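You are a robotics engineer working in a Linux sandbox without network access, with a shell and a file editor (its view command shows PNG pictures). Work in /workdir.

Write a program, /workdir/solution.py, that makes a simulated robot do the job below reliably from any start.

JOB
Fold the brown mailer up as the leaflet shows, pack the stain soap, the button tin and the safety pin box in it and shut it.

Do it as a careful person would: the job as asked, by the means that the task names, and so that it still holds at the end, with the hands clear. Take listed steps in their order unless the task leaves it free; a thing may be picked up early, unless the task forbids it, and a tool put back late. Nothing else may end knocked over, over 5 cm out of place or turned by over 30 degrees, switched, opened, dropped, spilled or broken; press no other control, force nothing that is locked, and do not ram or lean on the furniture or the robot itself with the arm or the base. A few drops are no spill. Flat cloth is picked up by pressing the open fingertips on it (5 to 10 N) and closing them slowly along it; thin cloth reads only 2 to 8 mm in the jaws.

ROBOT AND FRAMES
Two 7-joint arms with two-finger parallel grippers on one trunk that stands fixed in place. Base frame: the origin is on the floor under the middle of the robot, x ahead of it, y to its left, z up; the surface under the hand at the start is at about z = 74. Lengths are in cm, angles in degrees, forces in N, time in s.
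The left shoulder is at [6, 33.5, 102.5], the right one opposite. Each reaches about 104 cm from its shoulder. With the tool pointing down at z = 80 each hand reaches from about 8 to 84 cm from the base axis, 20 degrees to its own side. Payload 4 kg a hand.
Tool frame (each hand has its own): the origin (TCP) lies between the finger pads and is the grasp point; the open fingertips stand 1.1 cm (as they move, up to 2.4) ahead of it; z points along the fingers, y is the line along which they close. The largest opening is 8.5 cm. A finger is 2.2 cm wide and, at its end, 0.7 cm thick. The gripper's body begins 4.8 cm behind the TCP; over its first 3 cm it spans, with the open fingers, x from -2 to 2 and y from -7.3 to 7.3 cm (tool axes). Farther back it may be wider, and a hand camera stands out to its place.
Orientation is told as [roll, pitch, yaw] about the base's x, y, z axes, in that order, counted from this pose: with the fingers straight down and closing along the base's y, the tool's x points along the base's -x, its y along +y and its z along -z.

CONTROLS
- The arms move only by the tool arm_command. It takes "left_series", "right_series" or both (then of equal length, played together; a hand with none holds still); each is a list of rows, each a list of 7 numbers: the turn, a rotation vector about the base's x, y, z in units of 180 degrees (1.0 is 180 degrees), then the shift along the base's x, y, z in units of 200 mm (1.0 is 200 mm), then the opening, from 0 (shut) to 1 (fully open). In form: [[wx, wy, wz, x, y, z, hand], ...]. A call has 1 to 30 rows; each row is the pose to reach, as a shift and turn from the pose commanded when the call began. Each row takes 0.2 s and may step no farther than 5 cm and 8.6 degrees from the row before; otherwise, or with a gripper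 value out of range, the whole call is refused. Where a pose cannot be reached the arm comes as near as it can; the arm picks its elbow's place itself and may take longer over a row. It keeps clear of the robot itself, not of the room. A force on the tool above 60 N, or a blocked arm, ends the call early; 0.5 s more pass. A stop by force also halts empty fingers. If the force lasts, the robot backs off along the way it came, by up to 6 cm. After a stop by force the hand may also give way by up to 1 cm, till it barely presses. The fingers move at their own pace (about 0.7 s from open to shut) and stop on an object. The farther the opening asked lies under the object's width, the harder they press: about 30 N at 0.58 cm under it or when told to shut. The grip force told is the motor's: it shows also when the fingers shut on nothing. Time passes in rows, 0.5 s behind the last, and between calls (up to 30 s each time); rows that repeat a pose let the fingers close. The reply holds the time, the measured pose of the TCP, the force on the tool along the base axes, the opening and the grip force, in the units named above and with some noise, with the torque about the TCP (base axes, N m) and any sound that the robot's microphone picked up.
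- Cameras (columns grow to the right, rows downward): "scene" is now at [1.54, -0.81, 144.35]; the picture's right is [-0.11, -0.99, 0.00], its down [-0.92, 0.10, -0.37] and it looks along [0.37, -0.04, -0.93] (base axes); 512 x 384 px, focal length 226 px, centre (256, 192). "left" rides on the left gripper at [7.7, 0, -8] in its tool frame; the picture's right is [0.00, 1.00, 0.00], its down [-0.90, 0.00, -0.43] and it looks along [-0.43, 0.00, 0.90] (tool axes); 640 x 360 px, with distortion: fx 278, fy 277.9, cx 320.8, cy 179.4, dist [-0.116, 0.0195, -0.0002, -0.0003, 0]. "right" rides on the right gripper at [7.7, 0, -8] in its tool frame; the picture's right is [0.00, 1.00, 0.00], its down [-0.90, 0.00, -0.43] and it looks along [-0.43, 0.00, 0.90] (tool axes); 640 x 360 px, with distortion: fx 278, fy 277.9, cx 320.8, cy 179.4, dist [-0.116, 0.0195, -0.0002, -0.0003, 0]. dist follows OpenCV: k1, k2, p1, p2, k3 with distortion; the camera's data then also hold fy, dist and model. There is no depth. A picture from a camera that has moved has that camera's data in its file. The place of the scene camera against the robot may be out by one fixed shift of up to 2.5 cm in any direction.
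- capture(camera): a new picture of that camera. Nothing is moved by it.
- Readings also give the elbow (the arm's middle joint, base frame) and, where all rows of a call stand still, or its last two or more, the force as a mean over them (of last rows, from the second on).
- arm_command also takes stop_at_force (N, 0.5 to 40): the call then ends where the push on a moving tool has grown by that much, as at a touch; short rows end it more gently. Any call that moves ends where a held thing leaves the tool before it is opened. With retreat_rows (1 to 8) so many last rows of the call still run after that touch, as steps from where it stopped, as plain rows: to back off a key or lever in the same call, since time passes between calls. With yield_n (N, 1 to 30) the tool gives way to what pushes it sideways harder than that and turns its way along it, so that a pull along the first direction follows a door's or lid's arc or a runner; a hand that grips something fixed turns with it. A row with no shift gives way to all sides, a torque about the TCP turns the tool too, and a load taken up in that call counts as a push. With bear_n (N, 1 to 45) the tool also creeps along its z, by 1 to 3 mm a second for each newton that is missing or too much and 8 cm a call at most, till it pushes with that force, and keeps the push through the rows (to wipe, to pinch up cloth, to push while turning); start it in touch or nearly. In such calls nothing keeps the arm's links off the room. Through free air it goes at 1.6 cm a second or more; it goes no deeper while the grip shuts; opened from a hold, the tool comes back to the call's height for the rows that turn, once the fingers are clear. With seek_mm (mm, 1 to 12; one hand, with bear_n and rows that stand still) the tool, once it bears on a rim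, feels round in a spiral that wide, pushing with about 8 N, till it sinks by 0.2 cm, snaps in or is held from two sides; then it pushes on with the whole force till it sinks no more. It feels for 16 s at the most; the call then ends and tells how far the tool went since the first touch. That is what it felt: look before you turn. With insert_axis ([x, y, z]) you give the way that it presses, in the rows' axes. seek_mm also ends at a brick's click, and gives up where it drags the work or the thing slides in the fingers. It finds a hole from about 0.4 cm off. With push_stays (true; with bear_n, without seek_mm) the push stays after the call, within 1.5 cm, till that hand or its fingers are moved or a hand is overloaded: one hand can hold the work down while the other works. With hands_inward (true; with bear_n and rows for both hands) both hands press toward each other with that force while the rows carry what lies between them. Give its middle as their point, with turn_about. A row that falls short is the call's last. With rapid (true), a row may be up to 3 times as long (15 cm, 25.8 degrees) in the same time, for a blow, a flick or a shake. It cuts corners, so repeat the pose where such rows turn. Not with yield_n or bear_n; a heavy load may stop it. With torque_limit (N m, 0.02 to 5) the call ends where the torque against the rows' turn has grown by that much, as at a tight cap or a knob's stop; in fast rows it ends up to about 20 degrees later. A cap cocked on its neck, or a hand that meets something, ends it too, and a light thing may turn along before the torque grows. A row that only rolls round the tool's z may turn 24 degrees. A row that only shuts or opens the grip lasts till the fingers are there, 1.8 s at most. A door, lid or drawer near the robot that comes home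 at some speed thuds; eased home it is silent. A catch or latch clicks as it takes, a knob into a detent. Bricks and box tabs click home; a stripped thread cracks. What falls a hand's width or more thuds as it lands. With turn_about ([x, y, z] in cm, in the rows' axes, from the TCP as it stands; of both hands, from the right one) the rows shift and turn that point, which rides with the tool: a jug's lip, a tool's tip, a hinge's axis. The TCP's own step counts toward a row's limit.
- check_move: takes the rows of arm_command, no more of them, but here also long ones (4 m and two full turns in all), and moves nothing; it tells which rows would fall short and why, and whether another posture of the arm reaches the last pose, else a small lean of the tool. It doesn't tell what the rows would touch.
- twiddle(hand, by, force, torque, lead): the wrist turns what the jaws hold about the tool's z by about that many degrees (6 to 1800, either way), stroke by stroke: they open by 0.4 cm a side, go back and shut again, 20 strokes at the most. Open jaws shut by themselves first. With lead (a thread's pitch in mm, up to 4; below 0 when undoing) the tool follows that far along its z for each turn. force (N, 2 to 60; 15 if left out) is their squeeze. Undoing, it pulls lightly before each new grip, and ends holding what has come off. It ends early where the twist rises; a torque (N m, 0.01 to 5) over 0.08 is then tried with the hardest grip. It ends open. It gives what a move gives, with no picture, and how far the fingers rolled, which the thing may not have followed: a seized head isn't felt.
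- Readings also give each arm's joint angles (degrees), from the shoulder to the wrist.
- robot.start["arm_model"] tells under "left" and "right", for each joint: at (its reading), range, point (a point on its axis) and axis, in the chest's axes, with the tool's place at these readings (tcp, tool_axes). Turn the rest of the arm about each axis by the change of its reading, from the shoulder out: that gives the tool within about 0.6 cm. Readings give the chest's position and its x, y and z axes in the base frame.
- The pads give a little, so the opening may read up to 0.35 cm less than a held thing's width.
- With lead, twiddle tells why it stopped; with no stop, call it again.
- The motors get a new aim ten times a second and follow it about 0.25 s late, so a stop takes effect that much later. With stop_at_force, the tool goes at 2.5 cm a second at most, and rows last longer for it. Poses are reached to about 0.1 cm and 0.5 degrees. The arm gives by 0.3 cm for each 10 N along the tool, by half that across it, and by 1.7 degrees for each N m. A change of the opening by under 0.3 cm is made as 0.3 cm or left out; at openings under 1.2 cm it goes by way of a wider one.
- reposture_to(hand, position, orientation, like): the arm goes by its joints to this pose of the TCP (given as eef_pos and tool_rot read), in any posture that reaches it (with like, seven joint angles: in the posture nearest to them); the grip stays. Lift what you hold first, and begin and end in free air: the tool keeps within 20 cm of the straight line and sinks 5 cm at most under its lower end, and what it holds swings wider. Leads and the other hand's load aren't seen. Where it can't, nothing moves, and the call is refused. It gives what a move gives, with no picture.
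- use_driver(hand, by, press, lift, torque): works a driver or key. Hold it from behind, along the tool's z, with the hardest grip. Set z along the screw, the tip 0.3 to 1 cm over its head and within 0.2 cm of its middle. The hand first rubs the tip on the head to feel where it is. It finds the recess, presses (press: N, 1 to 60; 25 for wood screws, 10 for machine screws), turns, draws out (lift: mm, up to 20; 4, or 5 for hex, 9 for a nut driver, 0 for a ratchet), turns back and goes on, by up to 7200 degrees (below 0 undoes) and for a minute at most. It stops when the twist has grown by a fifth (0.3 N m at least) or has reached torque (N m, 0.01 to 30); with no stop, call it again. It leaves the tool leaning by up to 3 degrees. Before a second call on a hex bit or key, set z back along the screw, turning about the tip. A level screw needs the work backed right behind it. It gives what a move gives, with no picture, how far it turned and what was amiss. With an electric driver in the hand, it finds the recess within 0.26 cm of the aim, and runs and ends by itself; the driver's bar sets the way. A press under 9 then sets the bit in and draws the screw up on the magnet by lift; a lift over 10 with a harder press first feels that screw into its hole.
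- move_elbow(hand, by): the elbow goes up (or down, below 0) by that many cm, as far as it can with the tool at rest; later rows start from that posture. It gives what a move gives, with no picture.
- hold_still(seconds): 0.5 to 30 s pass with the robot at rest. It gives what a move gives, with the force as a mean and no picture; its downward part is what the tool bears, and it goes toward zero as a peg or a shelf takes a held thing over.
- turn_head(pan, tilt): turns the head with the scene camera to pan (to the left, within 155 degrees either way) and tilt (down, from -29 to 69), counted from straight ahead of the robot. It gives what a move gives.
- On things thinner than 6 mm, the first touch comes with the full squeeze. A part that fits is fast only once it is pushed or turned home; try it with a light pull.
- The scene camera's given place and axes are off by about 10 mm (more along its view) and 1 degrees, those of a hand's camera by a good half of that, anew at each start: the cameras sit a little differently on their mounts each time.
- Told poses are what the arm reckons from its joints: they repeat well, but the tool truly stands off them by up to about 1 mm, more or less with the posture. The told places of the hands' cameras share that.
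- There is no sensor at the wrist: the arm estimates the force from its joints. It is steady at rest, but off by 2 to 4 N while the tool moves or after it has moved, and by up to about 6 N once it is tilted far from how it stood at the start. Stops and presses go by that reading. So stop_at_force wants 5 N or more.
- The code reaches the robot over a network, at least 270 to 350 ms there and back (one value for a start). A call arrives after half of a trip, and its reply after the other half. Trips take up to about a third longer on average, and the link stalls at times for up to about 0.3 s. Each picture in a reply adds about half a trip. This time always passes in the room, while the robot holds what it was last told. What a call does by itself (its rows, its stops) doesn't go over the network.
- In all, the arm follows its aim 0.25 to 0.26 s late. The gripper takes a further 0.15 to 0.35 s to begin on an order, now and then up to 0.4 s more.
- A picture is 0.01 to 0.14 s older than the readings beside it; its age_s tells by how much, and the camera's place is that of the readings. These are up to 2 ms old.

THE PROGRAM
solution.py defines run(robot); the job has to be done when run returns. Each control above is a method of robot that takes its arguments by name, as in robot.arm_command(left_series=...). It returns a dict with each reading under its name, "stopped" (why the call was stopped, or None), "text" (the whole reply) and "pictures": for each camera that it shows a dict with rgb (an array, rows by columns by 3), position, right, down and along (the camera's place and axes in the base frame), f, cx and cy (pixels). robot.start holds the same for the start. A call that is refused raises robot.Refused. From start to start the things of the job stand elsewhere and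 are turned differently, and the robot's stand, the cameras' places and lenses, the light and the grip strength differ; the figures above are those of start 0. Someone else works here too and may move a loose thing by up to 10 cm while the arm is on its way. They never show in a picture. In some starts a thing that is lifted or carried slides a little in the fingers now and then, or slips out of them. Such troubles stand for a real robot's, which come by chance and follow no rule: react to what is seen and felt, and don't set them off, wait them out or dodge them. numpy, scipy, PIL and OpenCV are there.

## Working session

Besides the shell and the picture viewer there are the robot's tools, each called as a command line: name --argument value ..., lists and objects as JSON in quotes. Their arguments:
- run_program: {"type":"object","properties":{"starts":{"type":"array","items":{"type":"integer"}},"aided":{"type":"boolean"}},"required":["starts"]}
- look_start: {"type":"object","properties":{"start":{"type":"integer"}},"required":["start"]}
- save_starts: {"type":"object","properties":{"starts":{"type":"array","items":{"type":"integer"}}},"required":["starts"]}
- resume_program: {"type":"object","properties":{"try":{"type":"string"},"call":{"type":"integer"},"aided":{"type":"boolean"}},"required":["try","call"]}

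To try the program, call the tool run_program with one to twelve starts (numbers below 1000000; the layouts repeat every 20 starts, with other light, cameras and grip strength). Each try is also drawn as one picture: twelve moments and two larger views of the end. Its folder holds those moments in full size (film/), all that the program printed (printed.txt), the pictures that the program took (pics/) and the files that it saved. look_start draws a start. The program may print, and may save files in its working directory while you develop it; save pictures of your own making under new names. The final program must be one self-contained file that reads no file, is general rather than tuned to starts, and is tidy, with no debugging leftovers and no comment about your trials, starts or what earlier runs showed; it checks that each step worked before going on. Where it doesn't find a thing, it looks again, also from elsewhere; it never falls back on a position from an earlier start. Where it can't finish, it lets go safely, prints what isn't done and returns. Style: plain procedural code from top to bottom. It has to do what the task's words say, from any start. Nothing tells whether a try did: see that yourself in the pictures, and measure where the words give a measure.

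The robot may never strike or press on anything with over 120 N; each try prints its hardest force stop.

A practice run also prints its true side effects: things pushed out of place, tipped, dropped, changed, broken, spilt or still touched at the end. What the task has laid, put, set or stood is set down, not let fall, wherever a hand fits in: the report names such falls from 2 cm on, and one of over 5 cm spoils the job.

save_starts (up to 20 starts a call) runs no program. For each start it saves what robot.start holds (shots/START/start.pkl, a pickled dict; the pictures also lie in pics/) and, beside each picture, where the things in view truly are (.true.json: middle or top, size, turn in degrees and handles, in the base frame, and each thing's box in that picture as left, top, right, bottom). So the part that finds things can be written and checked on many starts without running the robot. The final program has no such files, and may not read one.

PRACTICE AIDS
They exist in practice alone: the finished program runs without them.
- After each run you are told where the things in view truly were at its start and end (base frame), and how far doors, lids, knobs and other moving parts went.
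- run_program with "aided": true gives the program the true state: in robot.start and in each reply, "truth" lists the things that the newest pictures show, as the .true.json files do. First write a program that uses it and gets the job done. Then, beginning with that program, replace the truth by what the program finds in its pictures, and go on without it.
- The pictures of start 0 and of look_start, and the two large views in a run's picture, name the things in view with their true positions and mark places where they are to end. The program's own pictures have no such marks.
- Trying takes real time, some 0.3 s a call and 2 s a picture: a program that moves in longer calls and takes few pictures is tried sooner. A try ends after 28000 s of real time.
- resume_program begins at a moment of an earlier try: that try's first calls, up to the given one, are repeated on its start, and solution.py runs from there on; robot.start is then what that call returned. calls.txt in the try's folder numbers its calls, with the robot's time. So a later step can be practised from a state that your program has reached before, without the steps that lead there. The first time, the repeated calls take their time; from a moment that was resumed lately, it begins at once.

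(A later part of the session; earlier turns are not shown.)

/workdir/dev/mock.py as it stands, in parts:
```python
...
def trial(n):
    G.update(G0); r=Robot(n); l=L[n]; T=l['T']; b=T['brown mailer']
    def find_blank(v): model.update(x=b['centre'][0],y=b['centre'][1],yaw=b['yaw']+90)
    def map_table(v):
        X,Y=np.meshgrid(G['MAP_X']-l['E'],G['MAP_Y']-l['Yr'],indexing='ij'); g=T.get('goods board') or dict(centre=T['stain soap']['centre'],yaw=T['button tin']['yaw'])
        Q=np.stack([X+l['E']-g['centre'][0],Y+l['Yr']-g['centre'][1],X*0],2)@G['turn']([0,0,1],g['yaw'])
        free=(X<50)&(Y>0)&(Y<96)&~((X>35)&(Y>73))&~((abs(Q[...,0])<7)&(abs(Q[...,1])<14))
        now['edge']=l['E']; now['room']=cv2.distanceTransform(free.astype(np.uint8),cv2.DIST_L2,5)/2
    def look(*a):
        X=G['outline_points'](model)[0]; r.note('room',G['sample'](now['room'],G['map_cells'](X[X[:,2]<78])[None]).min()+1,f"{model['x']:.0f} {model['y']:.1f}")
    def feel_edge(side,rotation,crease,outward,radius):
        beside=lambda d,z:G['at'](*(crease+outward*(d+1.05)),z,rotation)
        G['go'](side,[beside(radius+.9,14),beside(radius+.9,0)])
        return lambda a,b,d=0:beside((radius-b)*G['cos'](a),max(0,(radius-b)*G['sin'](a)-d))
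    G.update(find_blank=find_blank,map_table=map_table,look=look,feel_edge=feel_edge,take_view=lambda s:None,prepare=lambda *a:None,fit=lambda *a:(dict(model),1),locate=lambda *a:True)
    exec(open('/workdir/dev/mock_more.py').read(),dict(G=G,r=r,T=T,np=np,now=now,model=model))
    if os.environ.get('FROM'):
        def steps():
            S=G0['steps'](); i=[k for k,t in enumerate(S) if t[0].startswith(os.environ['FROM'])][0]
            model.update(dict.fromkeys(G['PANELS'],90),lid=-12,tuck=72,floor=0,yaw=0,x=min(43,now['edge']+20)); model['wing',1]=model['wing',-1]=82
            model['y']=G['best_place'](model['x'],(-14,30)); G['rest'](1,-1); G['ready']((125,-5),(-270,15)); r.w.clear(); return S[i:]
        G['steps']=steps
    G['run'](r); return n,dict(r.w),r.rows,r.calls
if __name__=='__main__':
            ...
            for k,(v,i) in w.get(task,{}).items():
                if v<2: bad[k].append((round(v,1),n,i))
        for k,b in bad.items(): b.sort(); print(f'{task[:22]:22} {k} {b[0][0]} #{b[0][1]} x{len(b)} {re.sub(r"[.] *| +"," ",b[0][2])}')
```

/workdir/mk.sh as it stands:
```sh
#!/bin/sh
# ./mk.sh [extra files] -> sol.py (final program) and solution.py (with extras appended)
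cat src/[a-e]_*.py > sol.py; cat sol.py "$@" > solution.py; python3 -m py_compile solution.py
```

run_program --starts '[34,20,29]' --aided true

```text
start 34: the program ran to its end; ended at 151 s after 65 calls; force stops 0; side effects: kit box is still touched; kit box front is still touched; picture: runs/077_start34/film.png
truly, at the start (base frame, cm): brown mailer middle [36.8, 29.0, 74.1], turned -88.0 degrees; stain soap middle [54.5, -9.3, 75.7], turned 109.0 degrees; brown mailer inside top [37.2, 29.0, 74.3], turned -88.0 degrees; button tin middle [63.1, -7.0, 75.7], turned 105.0 degrees; safety pin box middle [46.2, -11.5, 75.7], turned 100.0 degrees; brown mailer lid middle [54.3, 29.6, 74.1], turned to -0.0 degrees (shut 90.0, open 0.0); brown mailer left lid wing middle [53.9, 40.2, 74.1], turned to 0.0 degrees (shut 90.0, open 0.0); brown mailer back wall middle [45.7, 29.3, 74.1], turned to -0.0 degrees (shut 90.0, open 0.0); brown mailer tuck flap middle [62.5, 29.9, 74.1], turned to -0.0 degrees (shut 90.0, open 0.0); brown mailer left back ear middle [45.1, 40.8, 74.1], turned to 0.0 degrees (shut 90.0, open 0.0); goods board middle [54.5, -9.3, 74.4], turned 105.0 degrees; brown mailer right lid wing middle [54.7, 19.1, 74.1], turned to 0.0 degrees (shut 90.0, open 0.0); brown mailer right back ear middle [45.9, 17.8, 74.1], turned to 0.0 degrees (shut 90.0, open 0.0); brown mailer right inner wall middle [37.6, 9.6, 74.1], turned to 0.0 degrees (shut 90.0, open 0.0); brown mailer left outer wall middle [36.4, 41.5, 74.1], turned to -0.0 degrees (shut 90.0, open 0.0); brown mailer left wall top middle [36.3, 45.0, 74.1], turned to 0.0 degrees (shut 90.0, open 0.0)
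truly, at the end (base frame, cm): brown mailer middle [40.2, 20.3, 74.1], turned -89.0 degrees; stain soap middle [54.5, -9.3, 75.7], turned 109.0 degrees; brown mailer inside top [40.6, 20.3, 74.3], turned -89.0 degrees; button tin middle [63.1, -7.0, 75.7], turned 105.0 degrees; safety pin box middle [46.2, -11.5, 75.7], turned 100.0 degrees; brown mailer front wall middle [31.7, 20.2, 75.4], turned to 22.7 degrees (shut 90.0, open 0.0); brown mailer back wall middle [49.0, 20.4, 74.2], turned to 0.1 degrees (shut 90.0, open 0.0); brown mailer right front ear middle [31.9, 8.7, 75.3], turned to 0.3 degrees (shut 90.0, open 0.0); brown mailer right outer wall middle [40.3, 7.8, 74.2], turned to 0.6 degrees (shut 90.0, open 0.0); brown mailer right back ear middle [49.0, 8.9, 74.2], turned to 0.0 degrees (shut 90.0, open 0.0); brown mailer right wall top middle [40.4, 4.3, 74.2], turned to 0.3 degrees (shut 90.0, open 0.0); brown mailer left outer wall middle [40.1, 32.8, 74.2], turned to 0.2 degrees (shut 90.0, open 0.0); brown mailer left front ear middle [31.7, 31.7, 75.3], turned to 0.3 degrees (shut 90.0, open 0.0); brown mailer left back ear middle [48.8, 31.8, 74.2], turned to 0.3 degrees (shut 90.0, open 0.0); brown mailer lid middle [57.6, 20.4, 74.2], turned to -0.1 degrees (shut 90.0, open 0.0); brown mailer right inner wall middle [40.4, 0.9, 74.3], turned to -0.0 degrees (shut 90.0, open 0.0)
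truly, parts that move: brown mailer lid turns from 90 (shut) to 0 (open) degrees: -0 at the start, -0.1 to -0 on the way, -0.1 at the end; brown mailer left lid wing turns from 90 (shut) to 0 (open) degrees: 0 at the start, 0 to 0 on the way, 0 at the end; brown mailer back wall turns from 90 (shut) to 0 (open) degrees: -0 at the start, -0 to 0.1 on the way, 0.1 at the end; brown mailer tuck flap turns from 90 (shut) to 0 (open) degrees: -0 at the start, -0 to -0 on the way, -0 at the end; brown mailer left back ear turns from 90 (shut) to 0 (open) degrees: 0 at the start, 0 to 0.3 on the way, 0.3 at the end; brown mailer right lid wing turns from 90 (shut) to 0 (open) degrees: 0 at the start, 0 to 0 on the way, 0 at the end; brown mailer right back ear turns from 90 (shut) to 0 (open) degrees: 0 at the start, 0 to 0 on the way, 0 at the end; brown mailer right inner wall turns from 90 (shut) to 0 (open) degrees: 0 at the start, 0 to 0 on the way, -0 at the end
  survey [23] 36.8 28.9 2.4 err 0.04 -0.10 0.4 sh0.95  |
  edge 24.75
squaring the blank @23 t=59
  [33] 39.5 21.3 0.5 err 0.10 -0.08 0.5 sh0.98  |
  [42] 39.7 20.2 0.2 err 0.02 -0.08 0.2 sh0.98  |
folding the front wall @42 t=106
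l[-0.37 -1.94  0.63]F[-5  1 29] F=0.1 box[-0.   0.1]-0
felt r[-13.07  -3.52   0.  ]F[-7 -2  3] [-13.07  -3.5   -0.05]
0 r[-12.64  -3.48   0.02]F[-11  -2   4] l[-0.05 -1.95  0.6 ]F[-2  1 25] F=0.0 box[0.4 0.1]-0
4 r[-12.64  -3.46   0.17]F[-10  -1  -1] l[-0.04 -1.94  0.6 ]F[-2  1 25] F=1.3 box[0.4 0.1]-0
8 r[-12.6   -3.47   0.41]F[-10   0  -1] l[-0.03 -1.95  0.6 ]F[-1  1 25] F=3.7 box[0.4 0.1]-0
14 r[-12.54  -3.5    0.85]F[-12  -1  -2] l[ 0.   -1.96  0.6 ]F[-1  1 25] F=7.7 box[0.4 0.1]-0
22 r[-12.39  -3.55   1.48]F[-11  -1  -2] l[ 0.09 -1.98  0.62]F[ 0  1 25] F=13.9 box[0.5 0.1]1
32 r[-12.05  -3.55   2.43]F[-13  -3   1] l[ 0.11 -1.98  0.62]F[ 0  1 25] F=22.6 box[0.5 0.1]1
end @65 t=150

start 20: the program ran to its end; ended at 202 s after 92 calls; force stops 0; side effects: kit box is still touched; picture: runs/077_start20/film.png
truly, at the start (base frame, cm): brown mailer middle [33.7, 11.9, 74.1], turned -116.0 degrees; stain soap middle [37.2, -19.4, 75.7], turned -80.0 degrees; brown mailer inside top [34.1, 11.7, 74.3], turned -116.0 degrees; button tin middle [28.2, -20.4, 75.7], turned -84.0 degrees; safety pin box middle [45.6, -18.4, 75.7], turned -89.0 degrees; brown mailer left back ear middle [46.5, 18.5, 74.1], turned to 0.0 degrees (shut 90.0, open 0.0); brown mailer left lid wing middle [54.0, 13.7, 74.1], turned to 0.0 degrees (shut 90.0, open 0.0); brown mailer left wall top middle [40.7, 26.3, 74.1], turned to 0.0 degrees (shut 90.0, open 0.0); brown mailer left outer wall middle [39.2, 23.1, 74.1], turned to -0.0 degrees (shut 90.0, open 0.0); brown mailer left inner wall middle [42.2, 29.4, 74.1], turned to 0.0 degrees (shut 90.0, open 0.0); brown mailer back wall middle [41.7, 8.0, 74.1], turned to -0.0 degrees (shut 90.0, open 0.0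); brown mailer lid middle [49.4, 4.3, 74.1], turned to -0.0 degrees (shut 90.0, open 0.0); brown mailer left front ear middle [30.9, 26.0, 74.1], turned to -0.0 degrees (shut 90.0, open 0.0); brown mailer tuck flap middle [56.9, 0.7, 74.1], turned to -0.0 degrees (shut 90.0, open 0.0); brown mailer front wall middle [25.8, 15.7, 74.1], turned to 0.0 degrees (shut 90.0, open 0.0); goods board middle [37.2, -19.4, 74.4], turned -84.0 degrees
truly, at the end (base frame, cm): brown mailer middle [34.9, 12.8, 74.1], turned -91.0 degrees; stain soap middle [37.2, -19.4, 75.7], turned -80.0 degrees; brown mailer inside top [35.3, 12.8, 74.3], turned -91.0 degrees; button tin middle [28.2, -20.4, 75.7], turned -84.0 degrees; safety pin box middle [45.6, -18.4, 75.7], turned -89.0 degrees; brown mailer front wall middle [26.1, 13.0, 74.2], turned to 0.1 degrees (shut 90.0, open 0.0); brown mailer back wall middle [43.7, 12.7, 74.1], turned to 0.0 degrees (shut 90.0, open 0.0); brown mailer right front ear middle [26.0, 1.5, 74.2], turned to 0.1 degrees (shut 90.0, open 0.0); brown mailer right outer wall middle [34.6, 0.4, 74.2], turned to 0.5 degrees (shut 90.0, open 0.0); brown mailer right back ear middle [43.3, 1.2, 74.2], turned to 0.1 degrees (shut 90.0, open 0.0); brown mailer right wall top middle [34.6, -3.1, 74.2], turned to 0.5 degrees (shut 90.0, open 0.0); brown mailer left outer wall middle [35.2, 25.3, 74.2], turned to 0.4 degrees (shut 90.0, open 0.0); brown mailer left front ear middle [26.5, 24.5, 74.2], turned to 0.2 degrees (shut 90.0, open 0.0); brown mailer left back ear middle [43.8, 24.2, 74.2], turned to 0.2 degrees (shut 90.0, open 0.0); brown mailer right inner wall middle [34.5, -6.6, 74.3], turned to -0.0 degrees (shut 90.0, open 0.0); brown mailer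 lid middle [52.4, 12.5, 74.2], turned to -0.0 degrees (shut 90.0, open 0.0)
truly, parts that move: brown mailer left back ear turns from 90 (shut) to 0 (open) degrees: 0 at the start, 0 to 0.2 on the way, 0.2 at the end; brown mailer left lid wing turns from 90 (shut) to 0 (open) degrees: 0 at the start, 0 to 0 on the way, 0 at the end; brown mailer left wall top turns from 90 (shut) to 0 (open) degrees: 0 at the start, 0 to 1 on the way, 1 at the end; brown mailer left outer wall turns from 90 (shut) to 0 (open) degrees: -0 at the start, -0.1 to 0.5 on the way, 0.4 at the end; brown mailer left inner wall turns from 90 (shut) to 0 (open) degrees: 0 at the start, 0 to 0 on the way, -0 at the end; brown mailer back wall turns from 90 (shut) to 0 (open) degrees: -0 at the start, -0 to -0 on the way, 0 at the end; brown mailer lid turns from 90 (shut) to 0 (open) degrees: -0 at the start, -0 to -0 on the way, -0 at the end; brown mailer left front ear turns from 90 (shut) to 0 (open) degrees: -0 at the start, -0 to 0.2 on the way, 0.2 at the end
  survey [22] 33.7 11.9 -25.9 err 0.01 0.01 0.1 sh0.95  |
  edge 19.75
squaring the blank @22 t=53
  [32] 34.1 12.8 -9.0 err 0.04 -0.04 0.0 sh0.98  |
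  [41] 34.3 13.0 -3.9 err 0.02 0.07 0.1 sh0.98  |
  [50] 34.3 12.9 -2.8 err 0.01 0.03 0.2 sh0.98  |
  [60] 34.3 12.9 -2.7 err 0.01 -0.02 0.3 sh0.98  |
  [69] 34.3 13.0 -2.4 err -0.07 0.08 -0.4 sh0.98  |
folding the front wall @69 t=162
l[-0.49 -2.1   0.56]F[-5 -1 26] F=0.1 box[ 0.1 -0.1]0
felt r[-12.97  -3.48   0.01]F[-6  1  4] [-12.97  -3.5   -0.04]
0 r[-12.42  -3.54   0.03]F[-12  -1   4] l[-0.15 -2.08  0.49]F[ 1  1 22] F=0.0 box[ 0.6 -0.1]1
4 r[-12.41  -3.52   0.22]F[-11   0   0] l[-0.14 -2.08  0.49]F[ 1  1 22] F=1.8 box[ 0.6 -0.1]1
8 r[-12.39  -3.52   0.52]F[-11   0  -1] l[-0.14 -2.08  0.49]F[ 1  1 22] F=4.3 box[ 0.6 -0.1]1
14 r[-12.3   -3.53   0.96]F[-12   0  -2] l[-0.12 -2.09  0.49]F[ 1  1 22] F=8.5 box[ 0.6 -0.1]1
22 r[-11.36  -3.52   1.83]F[0 0 0] l[-0.07 -2.07  0.49]F[ 1  0 22] F=0.1 box[ 0.6 -0.2]1
32 r[-10.9   -3.43   2.64]F[0 0 0] l[-0.07 -2.08  0.49]F[ 1  0 22] F=0.1 box[ 0.6 -0.2]1
end @92 t=202

start 29: the program ran to its end; ended at 144 s after 65 calls; force stops 0; side effects: kit box is still touched; kit box front is still touched; picture: runs/077_start29/film.png
truly, at the start (base frame, cm): brown mailer middle [39.8, 9.0, 74.1], turned -106.0 degrees; stain soap middle [47.1, -29.6, 75.7], turned -117.0 degrees; brown mailer inside top [40.2, 8.8, 74.3], turned -106.0 degrees; button tin middle [39.3, -25.0, 75.7], turned -121.0 degrees; safety pin box middle [54.4, -33.9, 75.7], turned -126.0 degrees; goods board middle [47.1, -29.6, 74.4], turned -121.0 degrees; brown mailer back wall middle [48.3, 6.5, 74.1], turned to -0.0 degrees (shut 90.0, open 0.0); brown mailer left back ear middle [51.3, 17.6, 74.1], turned to 0.0 degrees (shut 90.0, open 0.0); brown mailer lid middle [56.6, 4.1, 74.1], turned to -0.0 degrees (shut 90.0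, open 0.0); brown mailer right back ear middle [44.9, -4.5, 74.1], turned to 0.0 degrees (shut 90.0, open 0.0); brown mailer left outer wall middle [43.2, 21.0, 74.1], turned to -0.0 degrees (shut 90.0, open 0.0); brown mailer right outer wall middle [36.3, -3.1, 74.1], turned to -0.0 degrees (shut 90.0, open 0.0); brown mailer front wall middle [31.4, 11.4, 74.1], turned to 0.0 degrees (shut 90.0, open 0.0); brown mailer left lid wing middle [59.5, 14.2, 74.1], turned to 0.0 degrees (shut 90.0, open 0.0); brown mailer right lid wing middle [53.7, -6.0, 74.1], turned to 0.0 degrees (shut 90.0, open 0.0); brown mailer left wall top middle [44.2, 24.3, 74.1], turned to 0.0 degrees (shut 90.0, open 0.0)
truly, at the end (base frame, cm): brown mailer middle [40.4, 7.4, 74.1], turned -90.0 degrees; stain soap middle [47.1, -29.6, 75.7], turned -117.0 degrees; brown mailer inside top [40.8, 7.4, 74.3], turned -90.0 degrees; button tin middle [39.3, -25.0, 75.7], turned -121.0 degrees; safety pin box middle [54.4, -33.9, 75.7], turned -126.0 degrees; brown mailer front wall middle [31.9, 7.5, 75.4], turned to 22.6 degrees (shut 90.0, open 0.0); brown mailer back wall middle [49.2, 7.3, 74.1], turned to 0.0 degrees (shut 90.0, open 0.0); brown mailer right front ear middle [31.9, -4.0, 75.3], turned to 0.2 degrees (shut 90.0, open 0.0); brown mailer right outer wall middle [40.3, -5.1, 74.2], turned to 0.1 degrees (shut 90.0, open 0.0); brown mailer right back ear middle [49.0, -4.1, 74.2], turned to 0.2 degrees (shut 90.0, open 0.0); brown mailer right wall top middle [40.3, -8.6, 74.2], turned to 0.6 degrees (shut 90.0, open 0.0); brown mailer left outer wall middle [40.5, 19.9, 74.2], turned to 0.8 degrees (shut 90.0, open 0.0); brown mailer left front ear middle [32.1, 19.0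, 75.3], turned to 0.0 degrees (shut 90.0, open 0.0); brown mailer left back ear middle [49.2, 18.8, 74.2], turned to 0.0 degrees (shut 90.0, open 0.0); brown mailer lid middle [57.9, 7.3, 74.2], turned to -0.0 degrees (shut 90.0, open 0.0); brown mailer right inner wall middle [40.3, -12.0, 74.2], turned to -0.0 degrees (shut 90.0, open 0.0)
truly, parts that move: brown mailer back wall turns from 90 (shut) to 0 (open) degrees: -0 at the start, -0 to -0 on the way, 0 at the end; brown mailer left back ear turns from 90 (shut) to 0 (open) degrees: 0 at the start, 0 to 0 on the way, 0 at the end; brown mailer lid turns from 90 (shut) to 0 (open) degrees: -0 at the start, -0 to -0 on the way, -0 at the end; brown mailer right back ear turns from 90 (shut) to 0 (open) degrees: 0 at the start, 0 to 0.2 on the way, 0.2 at the end; brown mailer left outer wall turns from 90 (shut) to 0 (open) degrees: -0 at the start, -0.1 to 0.8 on the way, 0.8 at the end; brown mailer right outer wall turns from 90 (shut) to 0 (open) degrees: -0 at the start, -0.1 to 0.2 on the way, 0.1 at the end; brown mailer front wall turns from 90 (shut) to 0 (open) degrees: 0 at the start, 0 to 22.6 on the way, 22.6 at the end; brown mailer left lid wing turns from 90 (shut) to 0 (open) degrees: 0 at the start, 0 to 0 on the way, 0 at the end
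  survey [23] 39.8 9.0 -15.9 err 0.03 -0.01 0.1 sh0.95  |
  edge 24.75
squaring the blank @23 t=58
  [33] 40.0 7.7 -2.8 err 0.07 0.11 0.2 sh0.98  |
  [42] 39.9 7.6 -1.0 err 0.05 0.08 -0.0 sh0.98  |
folding the front wall @42 t=102
l[-0.43 -2.03  0.63]F[-4  3 25] F=0.1 box[-0.  -0.1]0
felt r[-13.09  -3.5    0.03]F[-6  0  4] [-13.09  -3.5   -0.03]
0 r[-12.62  -3.5    0.04]F[-13   0   5] l[-0.09 -2.08  0.61]F[ 0  1 23] F=0.0 box[ 0.4 -0.2]0
4 r[-12.52  -3.54   0.17]F[-11   1  -1] l[-0.04 -2.09  0.57]F[ 2  2 21] F=1.4 box[ 0.5 -0.2]0
8 r[-12.51  -3.53   0.53]F[-10   1  -2] l[-0.04 -2.08  0.57]F[ 2  2 21] F=4.6 box[ 0.5 -0.2]0
14 r[-12.41  -3.52   1.  ]F[-11   2  -3] l[-0.02 -2.08  0.57]F[ 2  2 21] F=8.8 box[ 0.6 -0.2]0
22 r[-12.27  -3.56   1.59]F[-10   2  -2] l[ 0.03 -2.11  0.59]F[ 3  2 21] F=14.2 box[ 0.6 -0.2]1
32 r[-11.95  -3.61   2.46]F[-12  -1   0] l[ 0.05 -2.11  0.59]F[ 3  2 21] F=22.6 box[ 0.6 -0.2]1
end @65 t=143
```

```bash
cd /workdir
export OMP_NUM_THREADS=1; ./mk.sh; sed -i 's/if v<2: bad/if v<float(os.environ.get("TH",2)) and re.search(os.environ.get("K",""),k): bad/' dev/mock.py; sed -i "s/    G\['run'\](r); return n/    if os.environ.get('TO'):\n        G['steps']=lambda S=G['steps']:(lambda s:s[:[k for k,t in enumerate(s) if t[0].startswith(os.environ['TO'])][0]+1])(S())\n    G['run'](r); return n/" dev/mock.py; for l in 0 6 2 9; do TO=lifting TH=20 K='^arm|^hands' python3 dev/mock.py lifting $l | tail -3; done; grep -h -B3 -A1 "^154 \|^111 " runs/076_start20/calls.txt | head -12; grep -rh "out of reach" runs/0[3-7]*/printed.txt | cut -c1-200 | sort | uniq -c | sort -rn | head -8
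```

```text
lifting the lid        hands 2.0 #0 x1 L to wrist tip[ 2 0 18 ] q[ -2 22 -48 109 14 61 129 ]
lifting the lid        arms 7.2 #0 x1 tip[ 2 0 18 ] q[ -2 22 -48 109 14 61 129 ]
lifting the lid        armhand -0.2 #0 x1 tip[ 2 0 18 ] q[ -2 22 -48 109 14 61 129 ]
lifting the lid        hands 2.0 #6 x1 L to wrist tip[ 2 0 18 ] q[-16 18 -36 110 10 61 156 ]
lifting the lid        arms 5.9 #6 x1 tip[ 6 -3 9 ] q[ 31 59 -48 65 32 59 49 ]
lifting the lid        armhand 1.6 #6 x1 tip[ 2 0 18 ] q[-16 18 -36 110 10 61 156 ]
lifting the lid        hands 2.0 #2 x1 L to wrist tip[ 2 0 18 ] q[ 5 23 -35 103 11 63 136 ]
lifting the lid        arms 8.1 #2 x1 tip[ 6 -3 6 ] q[ 13 55 -53 91 38 47 47 ]
lifting the lid        armhand 0.5 #2 x1 tip[ 2 0 18 ] q[ 5 23 -35 103 11 63 136 ]
lifting the lid        hands 2.0 #9 x1 L to wrist tip[ 2 0 18 ] q[ 9 25 -35 101 11 64 133 ]
lifting the lid        arms 8.2 #9 x1 tip[ 2 0 18 ] q[ 9 25 -35 101 11 64 133 ]
lifting the lid        armhand 0.2 #9 x1 tip[ 2 0 18 ] q[ 9 25 -35 101 11 64 133 ]
108 281.7 s arm_command
109 282.0 s capture
110 282.5 s capture
111 287.5 s arm_command
112 290.1 s reposture_to
--
151 382.7 s arm_command
152 384.1 s arm_command
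153 391.0 s arm_command
154 392.4 s arm_command
155 394.4 s arm_command
      4 lifting the lid: a pose is out of reach
      1 folding the left ears: a pose is out of reach
      1 SHORT right 0.7 8.0 [-31.0, 125.9, -102.4, 107.6, 72.1, 30.8, 175.5] ['right hand out of reach, approached as far as the arm can: row 7 (row 7: joint 2, 7 at its end (1 is at the shoulder); short by 0
      1 SHORT left 0.3 5.1 [47.4, 37.0, 31.5, 144.9, -161.7, 23.9, 136.0] ['left hand out of reach, approached as far as the arm can: row 3 (row 3: joint 4 at its end (1 is at the shoulder); short by 0.2 cm a
      1 SHORT left 0.3 4.7 [41.7, 36.4, 23.3, 144.9, -174.2, 24.3, 148.6] ['left hand out of reach, approached as far as the arm can: row 1 (row 1: joint 4, 5 at its end (1 is at the shoulder); short by 0.3 c
      1 REACH ['right hand out of reach, approached as far as the arm can: row 7 (row 7: joint 6 at its end (1 is at the shoulder); short by 1.8 cm and 2.0 degrees)']
      1 REACH ['right hand out of reach, approached as far as the arm can: row 1 (row 1: joint 6 at its end (1 is at the shoulder); short by 1.6 cm and 1.0 degrees)']
      1 REACH ["right hand out of reach, approached as far as the arm can: row 4 (row 4: the arm would meet the robot's body; short by 0.4 cm and 2.0 degrees)"]
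```

```bash
cd /workdir && wc -l src/*.py && cat src/a_base.py
```

```text
  330 src/a_base.py
  308 src/b_see.py
  389 src/c_fold.py
  352 src/d_pack.py
   78 src/e_run.py
 1457 total
"""Folds a flat mailer blank, packs three small goods into it and shuts it.

Places on the mailer are given in its own frame: u runs from the front wall toward the lid, v to the
left and z up from the table. Lengths are in cm and angles in degrees. A pose of a hand is a list
[position, rotation, opening]; None keeps what the hand has.
"""
import cv2
import numpy as np
from scipy.optimize import least_squares
from scipy.spatial.transform import Rotation

LEFT, RIGHT = 1, -1
NAME = {LEFT: 'left', RIGHT: 'right'}
TABLE = 74.0
CARD = 0.3
STROKE = 8.5
PAD_WIDE, PAD_THICK = 1.05, 0.65
DOWN = np.diag([-1.0, 1.0, -1.0])
JOINT_RANGE = np.array([(-175, -20, -175, 2, -175, 0, -175), (175, 126, 175, 145, 175, 117, 175)], float)

now = {}     # the robot, its last reply, the commanded poses and what is known of the table
model = {}   # the mailer's place, its fold angles and the corrections to the cameras' mounts


class Stuck(Exception):
    """A step cannot go on as it stands."""


# ---------------------------------------------------------------- geometry

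def vec(*values):
    return np.array(values, float)


def unit(v):
    return np.asarray(v, float) / np.linalg.norm(v)


def sin(angle):
    return np.sin(np.radians(angle))


def cos(angle):
    return np.cos(np.radians(angle))


def turn(axis, angle):
    return cv2.Rodrigues(unit(axis) * np.radians(angle))[0]


def through(keys, steps):
    """Points on the straight lines from each key to the next."""
    return [point for a, b in zip(keys, keys[1:]) for point in np.linspace(a, b, steps + 1)[1:]]


def compose(tilt_x, tilt_y, yaw):
    return Rotation.from_rotvec([tilt_x, tilt_y, 0], degrees=True).as_matrix() @ turn([0, 0, 1], yaw) @ DOWN


def decompose(rotation, side):
    """The inverse of compose, with the yaw in the range that this arm's last joint covers."""
    axis = np.cross(rotation[:, 2], [0, 0, 1])
    length = np.linalg.norm(axis)
    tilt = axis / max(length, 1e-9) * np.arctan2(length, -rotation[2, 2])
    flat = Rotation.from_rotvec(-tilt).as_matrix() @ rotation @ DOWN
    lowest = 130 * side - 180
    yaw = (np.degrees(np.arctan2(flat[1, 0], flat[0, 0])) - lowest) % 360 + lowest
    return vec(*np.degrees(tilt[:2]), yaw)


def box_axes():
    return turn([0, 0, 1], model['yaw'])


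def box_origin():
    return vec(model['x'], model['y'], TABLE)


def lean(to_u, to_v, yaw):
    """A tool whose wrist leans toward u and v; at yaw 0 its camera is on the front wall's side."""
    return box_axes() @ compose(-to_v, to_u, yaw)


def aim(to_wrist, to_camera):
    z = -unit(to_wrist)
    x = unit(to_camera - z * np.dot(to_camera, z))
    return box_axes() @ np.column_stack([x, np.cross(z, x), z])


def finger_length(opening):
    """How far the fingertips stand ahead of the tool's origin."""
    return np.interp(opening, [0, .2, .35, .5, .65, .8, 1], [2.37, 2.36, 2.29, 2.15, 1.95, 1.68, 1.1])


def at(u, v, z, rotation, opening=0, offset=(0, 0, 0)):
    """The pose that puts the fingertips' middle, moved by offset in tool axes, on a place of the mailer."""
    point = box_origin() + box_axes() @ vec(u, v, z)
    return [point - rotation @ (vec(0, 0, finger_length(opening)) + offset), rotation, opening]


def against(point, normal, rotation, opening=0):
    """The pose that puts the fingertips' leading corner on a face with this normal."""
    lead = np.clip(-8 * rotation.T @ box_axes() @ normal, -1, 1)
    corner = vec(PAD_WIDE * lead[0], (PAD_THICK + opening * STROKE / 2) * lead[1], 0)
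    return at(*point, rotation, opening, corner)


def upon(u, v, z, rotation, opening=0):
    """The pose that puts the fingertips' lower edge at the height z."""
    return at(u, v, z, rotation, opening, vec(PAD_WIDE * np.clip(-8 * rotation[2, 0], -1, 1), 0, 0))


# ---------------------------------------------------------------- the blank

def both_sides(half):
    return half + [(u, -v) for u, v in reversed(half)]


def blank_panels():
    """For each panel: the panel it hangs on, a point and the axis of its crease, and its flat outline."""
    ear = [(5.95, 8.95), (5.95, 14.2), (10.2, 14.2), (11.5, 11.7), (11.7, 8.95)]
    wing = [(12.1, 8.2), (12.9, 10.2), (14, 11.8), (15.3, 13), (16.7, 13.6), (20.4, 13.6), (22.3, 8.2)]
    outer = [(-5.85, 9.3), (-5.85, 15.65), (5.85, 15.65), (5.85, 9.3)]
    top = [(-5.45, 15.65), (-5.45, 16.3), (5.45, 16.3), (5.45, 15.65)]
    inner = [(5.4, 16.3), (5.2, 22.45), (4, 22.45), (4, 22.8), (2, 22.8), (2, 22.45)]
    inner += [(-u, v) for u, v in reversed(inner)]
    tuck = [(22.9, 7.75), (26.6, 7.75), (28, 7.15), (28.6, 5.75)]
    panels = {'floor': (None, None, None, both_sides([(-5.65, 9.3), (5.65, 9.3)])),
              'front': ('floor', (-5.65, 0), (0, 1, 0), both_sides([(-11.9, 8.9), (-5.65, 8.9)])),
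              'back': ('floor', (5.65, 0), (0, -1, 0), both_sides([(5.65, 8.9), (11.95, 8.9)])),
              'lid': ('back', (11.95, 0), (0, -1, 0), both_sides([(11.95, 8.2), (22.9, 8.2)])),
              'tuck': ('lid', (22.9, 0), (0, -1, 0), both_sides(tuck))}
    for side in NAME:
        for name, parent, crease, outline in (('front ear', 'front', 8.95, [(-u, v) for u, v in ear]),
                                              ('back ear', 'back', 8.95, ear),
                                              ('wing', 'lid', 8.2, wing),
                                              ('outer', 'floor', 9.3, outer),
                                              ('top', ('outer', side), 15.65, top),
                                              ('inner', ('top', side), 16.3, inner)):
            panels[name, side] = (parent, (0, side * crease), (side, 0, 0), [(u, side * v) for u, v in outline])
    return panels


PANELS = blank_panels()


def panel_frames(folds):
    frames = {'floor': (np.eye(3), np.zeros(3))}
    for name, (parent, crease, axis, _) in PANELS.items():
        if parent:
            rotation, pivot = turn(axis, folds.get(name, 0)), vec(*crease, CARD / 2)
            base, shift = frames[parent]
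            frames[name] = base @ rotation, base @ (pivot - rotation @ pivot) + shift
    return frames


def outside(name, folds, u, v, gap=0):
    """Where the blank's underside point (u, v) gets to with these folds, and the normal there."""
    rotation, shift = panel_frames(folds)[name]
    return rotation @ vec(u, v, -gap) + shift, -rotation[:, 2]


# ---------------------------------------------------------------- moving the arms

def reading(side, name):
    return np.array(now['reply'][f'{NAME[side]}_{name}'], float)


def measured(side):
    rotation = Rotation.from_euler('xyz', reading(side, 'tool_rot'), degrees=True).as_matrix() @ DOWN
    return reading(side, 'eef_pos'), rotation


def fingertip(side):
    position, rotation = measured(side)
    return box_axes().T @ (position + rotation[:, 2] * finger_length(now[side][2]) - box_origin())


def turn_between(start, end, side):
    change = decompose(end, side) - decompose(start, side)
    if abs(change[2]) > 335:
        change[2] -= 360 * np.sign(change[2])
    return change


def blend(start, end, share, side):
    angles = decompose(start[1], side) + turn_between(start[1], end[1], side) * share
    return [start[0] + (end[0] - start[0]) * share, compose(*angles), end[2]]


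def rows_between(start, end, speed, side):
    change = turn_between(start[1], end[1], side)
    angle = np.linalg.norm(change[:2]) + abs(change[2])
    return max(1, int(np.ceil(max(np.linalg.norm(end[0] - start[0]) / speed, angle / 8.2) - 1e-6)))


def plan_rows(paths, speed):
    """Cuts the hands' paths into rows that the robot takes, pose by pose and in step with each other."""
    rows = {side: [now[side]] for side in paths}
    for index in range(max(map(len, paths.values()))):
        legs = {}
        for side, path in paths.items():
            start, goal = rows[side][-1], path[min(index, len(path) - 1)]
            legs[side] = start, [old if new is None else new for old, new in zip(start, goal)]
        count = max(rows_between(*legs[side], speed, side) for side in paths)
        for side in paths:
            rows[side] += [blend(*legs[side], (k + 1) / count, side) for k in range(count)]
    return {side: rows[side][1:] for side in paths}


def move(paths, speed=4.0, loaded=False, **options):
    """Runs one path for each hand named, at speed cm a row at most."""
    rows = plan_rows(paths, speed)
    while any(rows.values()):
        series = {}
        for side in rows:
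            position, rotation, _ = now[side]
            series[NAME[side] + '_series'] = [
                [*(Rotation.from_matrix(r @ rotation.T).as_rotvec() / np.pi).tolist(),
                 *((p - position) / 20).tolist(), float(np.clip(o, 0, 1))] for p, r, o in rows[side][:30]]
        reply = now['reply'] = now['robot'].arm_command(**series, **options)
        stop = reply['stopped'] or ('a pose is out of reach' if 'out of reach' in reply['text'] else '')
        for side in rows:
            last = rows[side][:30][-1]
            now[side] = [*measured(side), last[2]] if stop else last
        if not stop:
            rows = {side: rest[30:] for side, rest in rows.items()}
        elif 'left the tool' in stop and not loaded:
            done = int(stop.split('row ')[1].split()[0]) - 1
            rows = plan_rows({side: rest[done:] for side, rest in rows.items()}, 4.9)
        elif 'as much as was asked' in stop:
            return
        else:
            raise Stuck(stop)


def go(side, path, **options):
    move({side: path}, **options)


def grip(side, width):
    """Sets the fingers and returns the width that they come to."""
    go(side, [[None, None, width / STROKE]] * 5)
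    return float(reading(side, 'gripper_width'))


def wait(seconds):
    now['reply'] = now['robot'].hold_still(seconds=seconds)


def drawn_back(pose, distance):
    return [pose[0] - pose[1][:, 2] * distance, pose[1], pose[2]]


def raised(pose, height):
    return [pose[0] + vec(0, 0, height), pose[1], pose[2]]


def arm_places(side, angles):
    """The tool's position and rotation for these joint angles, and a point on each joint and its axis."""
    arm = now['robot'].start['arm_model'][NAME[side]]
    rotation, shift, points, lines = np.eye(3), vec(*now['reply']['chest position']), [], []
    for axis, point, change in zip(arm['axis'], np.array(arm['point']), angles - arm['at']):
        points.append(rotation @ point + shift)
        lines.append(rotation @ axis)
        step = turn(axis, change)
        rotation, shift = rotation @ step, rotation @ (point - step @ point) + shift
    return rotation @ arm['tcp'] + shift, rotation @ np.transpose(arm['tool_axes']), np.array(points), np.array(lines)


def follow(side, angles, pose):
    """The joint angles that reach a pose nearby with the least motion from these."""
    for _ in range(3):
        tool, axes, points, lines = arm_places(side, angles)
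        error = np.r_[pose[0] - tool, 30 * cv2.Rodrigues(pose[1] @ axes.T)[0][:, 0]]
        slopes = np.hstack([np.cross(lines, tool - points), 30 * lines])
        angles = angles + np.degrees(slopes @ np.linalg.solve(slopes.T @ slopes + np.eye(6), error))
    return angles


def swing_elbow(side, swivel):
    """Turns the elbow to stand swivel degrees outward of straight up, the tool staying where it is."""
    position, rotation, _ = now[side]

    def misfit(angles):
        tool, axes, points, _ = arm_places(side, angles)
        line, elbow = unit(points[5] - points[1]), points[3] - points[1]
        up = unit(vec(0, 0, 1) - line * line[2])
        outward = np.degrees(np.arctan2(side * elbow @ np.cross(up, line), elbow @ up))
        return np.r_[tool - position, 20 * (axes - rotation).ravel(), .1 * (outward - swivel)]

    angles = reading(side, 'joint angles')
    if abs(misfit(angles)[-1]) > .5 or angles[5] < 0:
        guesses = np.clip(angles, *JOINT_RANGE), vec(0, 30, 0, 100, 0, 55, -90), vec(0, 30, 0, 100, 0, 55, 90)
        fits = (least_squares(misfit, guess, bounds=JOINT_RANGE, x_scale=50, ftol=1e-4) for guess in guesses)
        like = next((found.x for found in fits if found.cost < .05), angles)
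        orientation = Rotation.from_matrix(rotation @ DOWN).as_euler('xyz', degrees=True)
        try:
            now['reply'] = now['robot'].reposture_to(hand=NAME[side], position=position.tolist(),
                                                     orientation=orientation.tolist(), like=like.tolist())
        except now['robot'].Refused:
            now['reply'] = now['robot'].move_elbow(hand=NAME[side], by=20)


def rest_pose(side, yaw=230):
    """Beside the mailer and above it; at the usual yaw the camera looks across it."""
    return at(0, 22 * side, 21, lean(0, 0, yaw * side), 1)


def rest(*sides):
    move({side: [rest_pose(side)] for side in sides})


def ready(left, right):
    """Gives each hand, where it rests, the yaw and the elbow's swivel that the next step needs."""
    wanted = {LEFT: left, RIGHT: right}
    move({side: [rest_pose(side, yaw * side)] for side, (yaw, _) in wanted.items()})
    for side, (_, swivel) in wanted.items():
        swing_elbow(side, swivel)


def press(side, u, v, rotation, opening, depth, height=14):
    """Holds the mailer down with the fingertips."""
    go(side, [upon(u, v, height, rotation, opening), upon(u, v, 1.3, rotation, opening)])
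    go(side, [upon(u, v, CARD - depth, rotation, opening)], speed=.5)


def lift_off(side, height=18):
    go(side, [raised(now[side], height)])
    rest(side)
```

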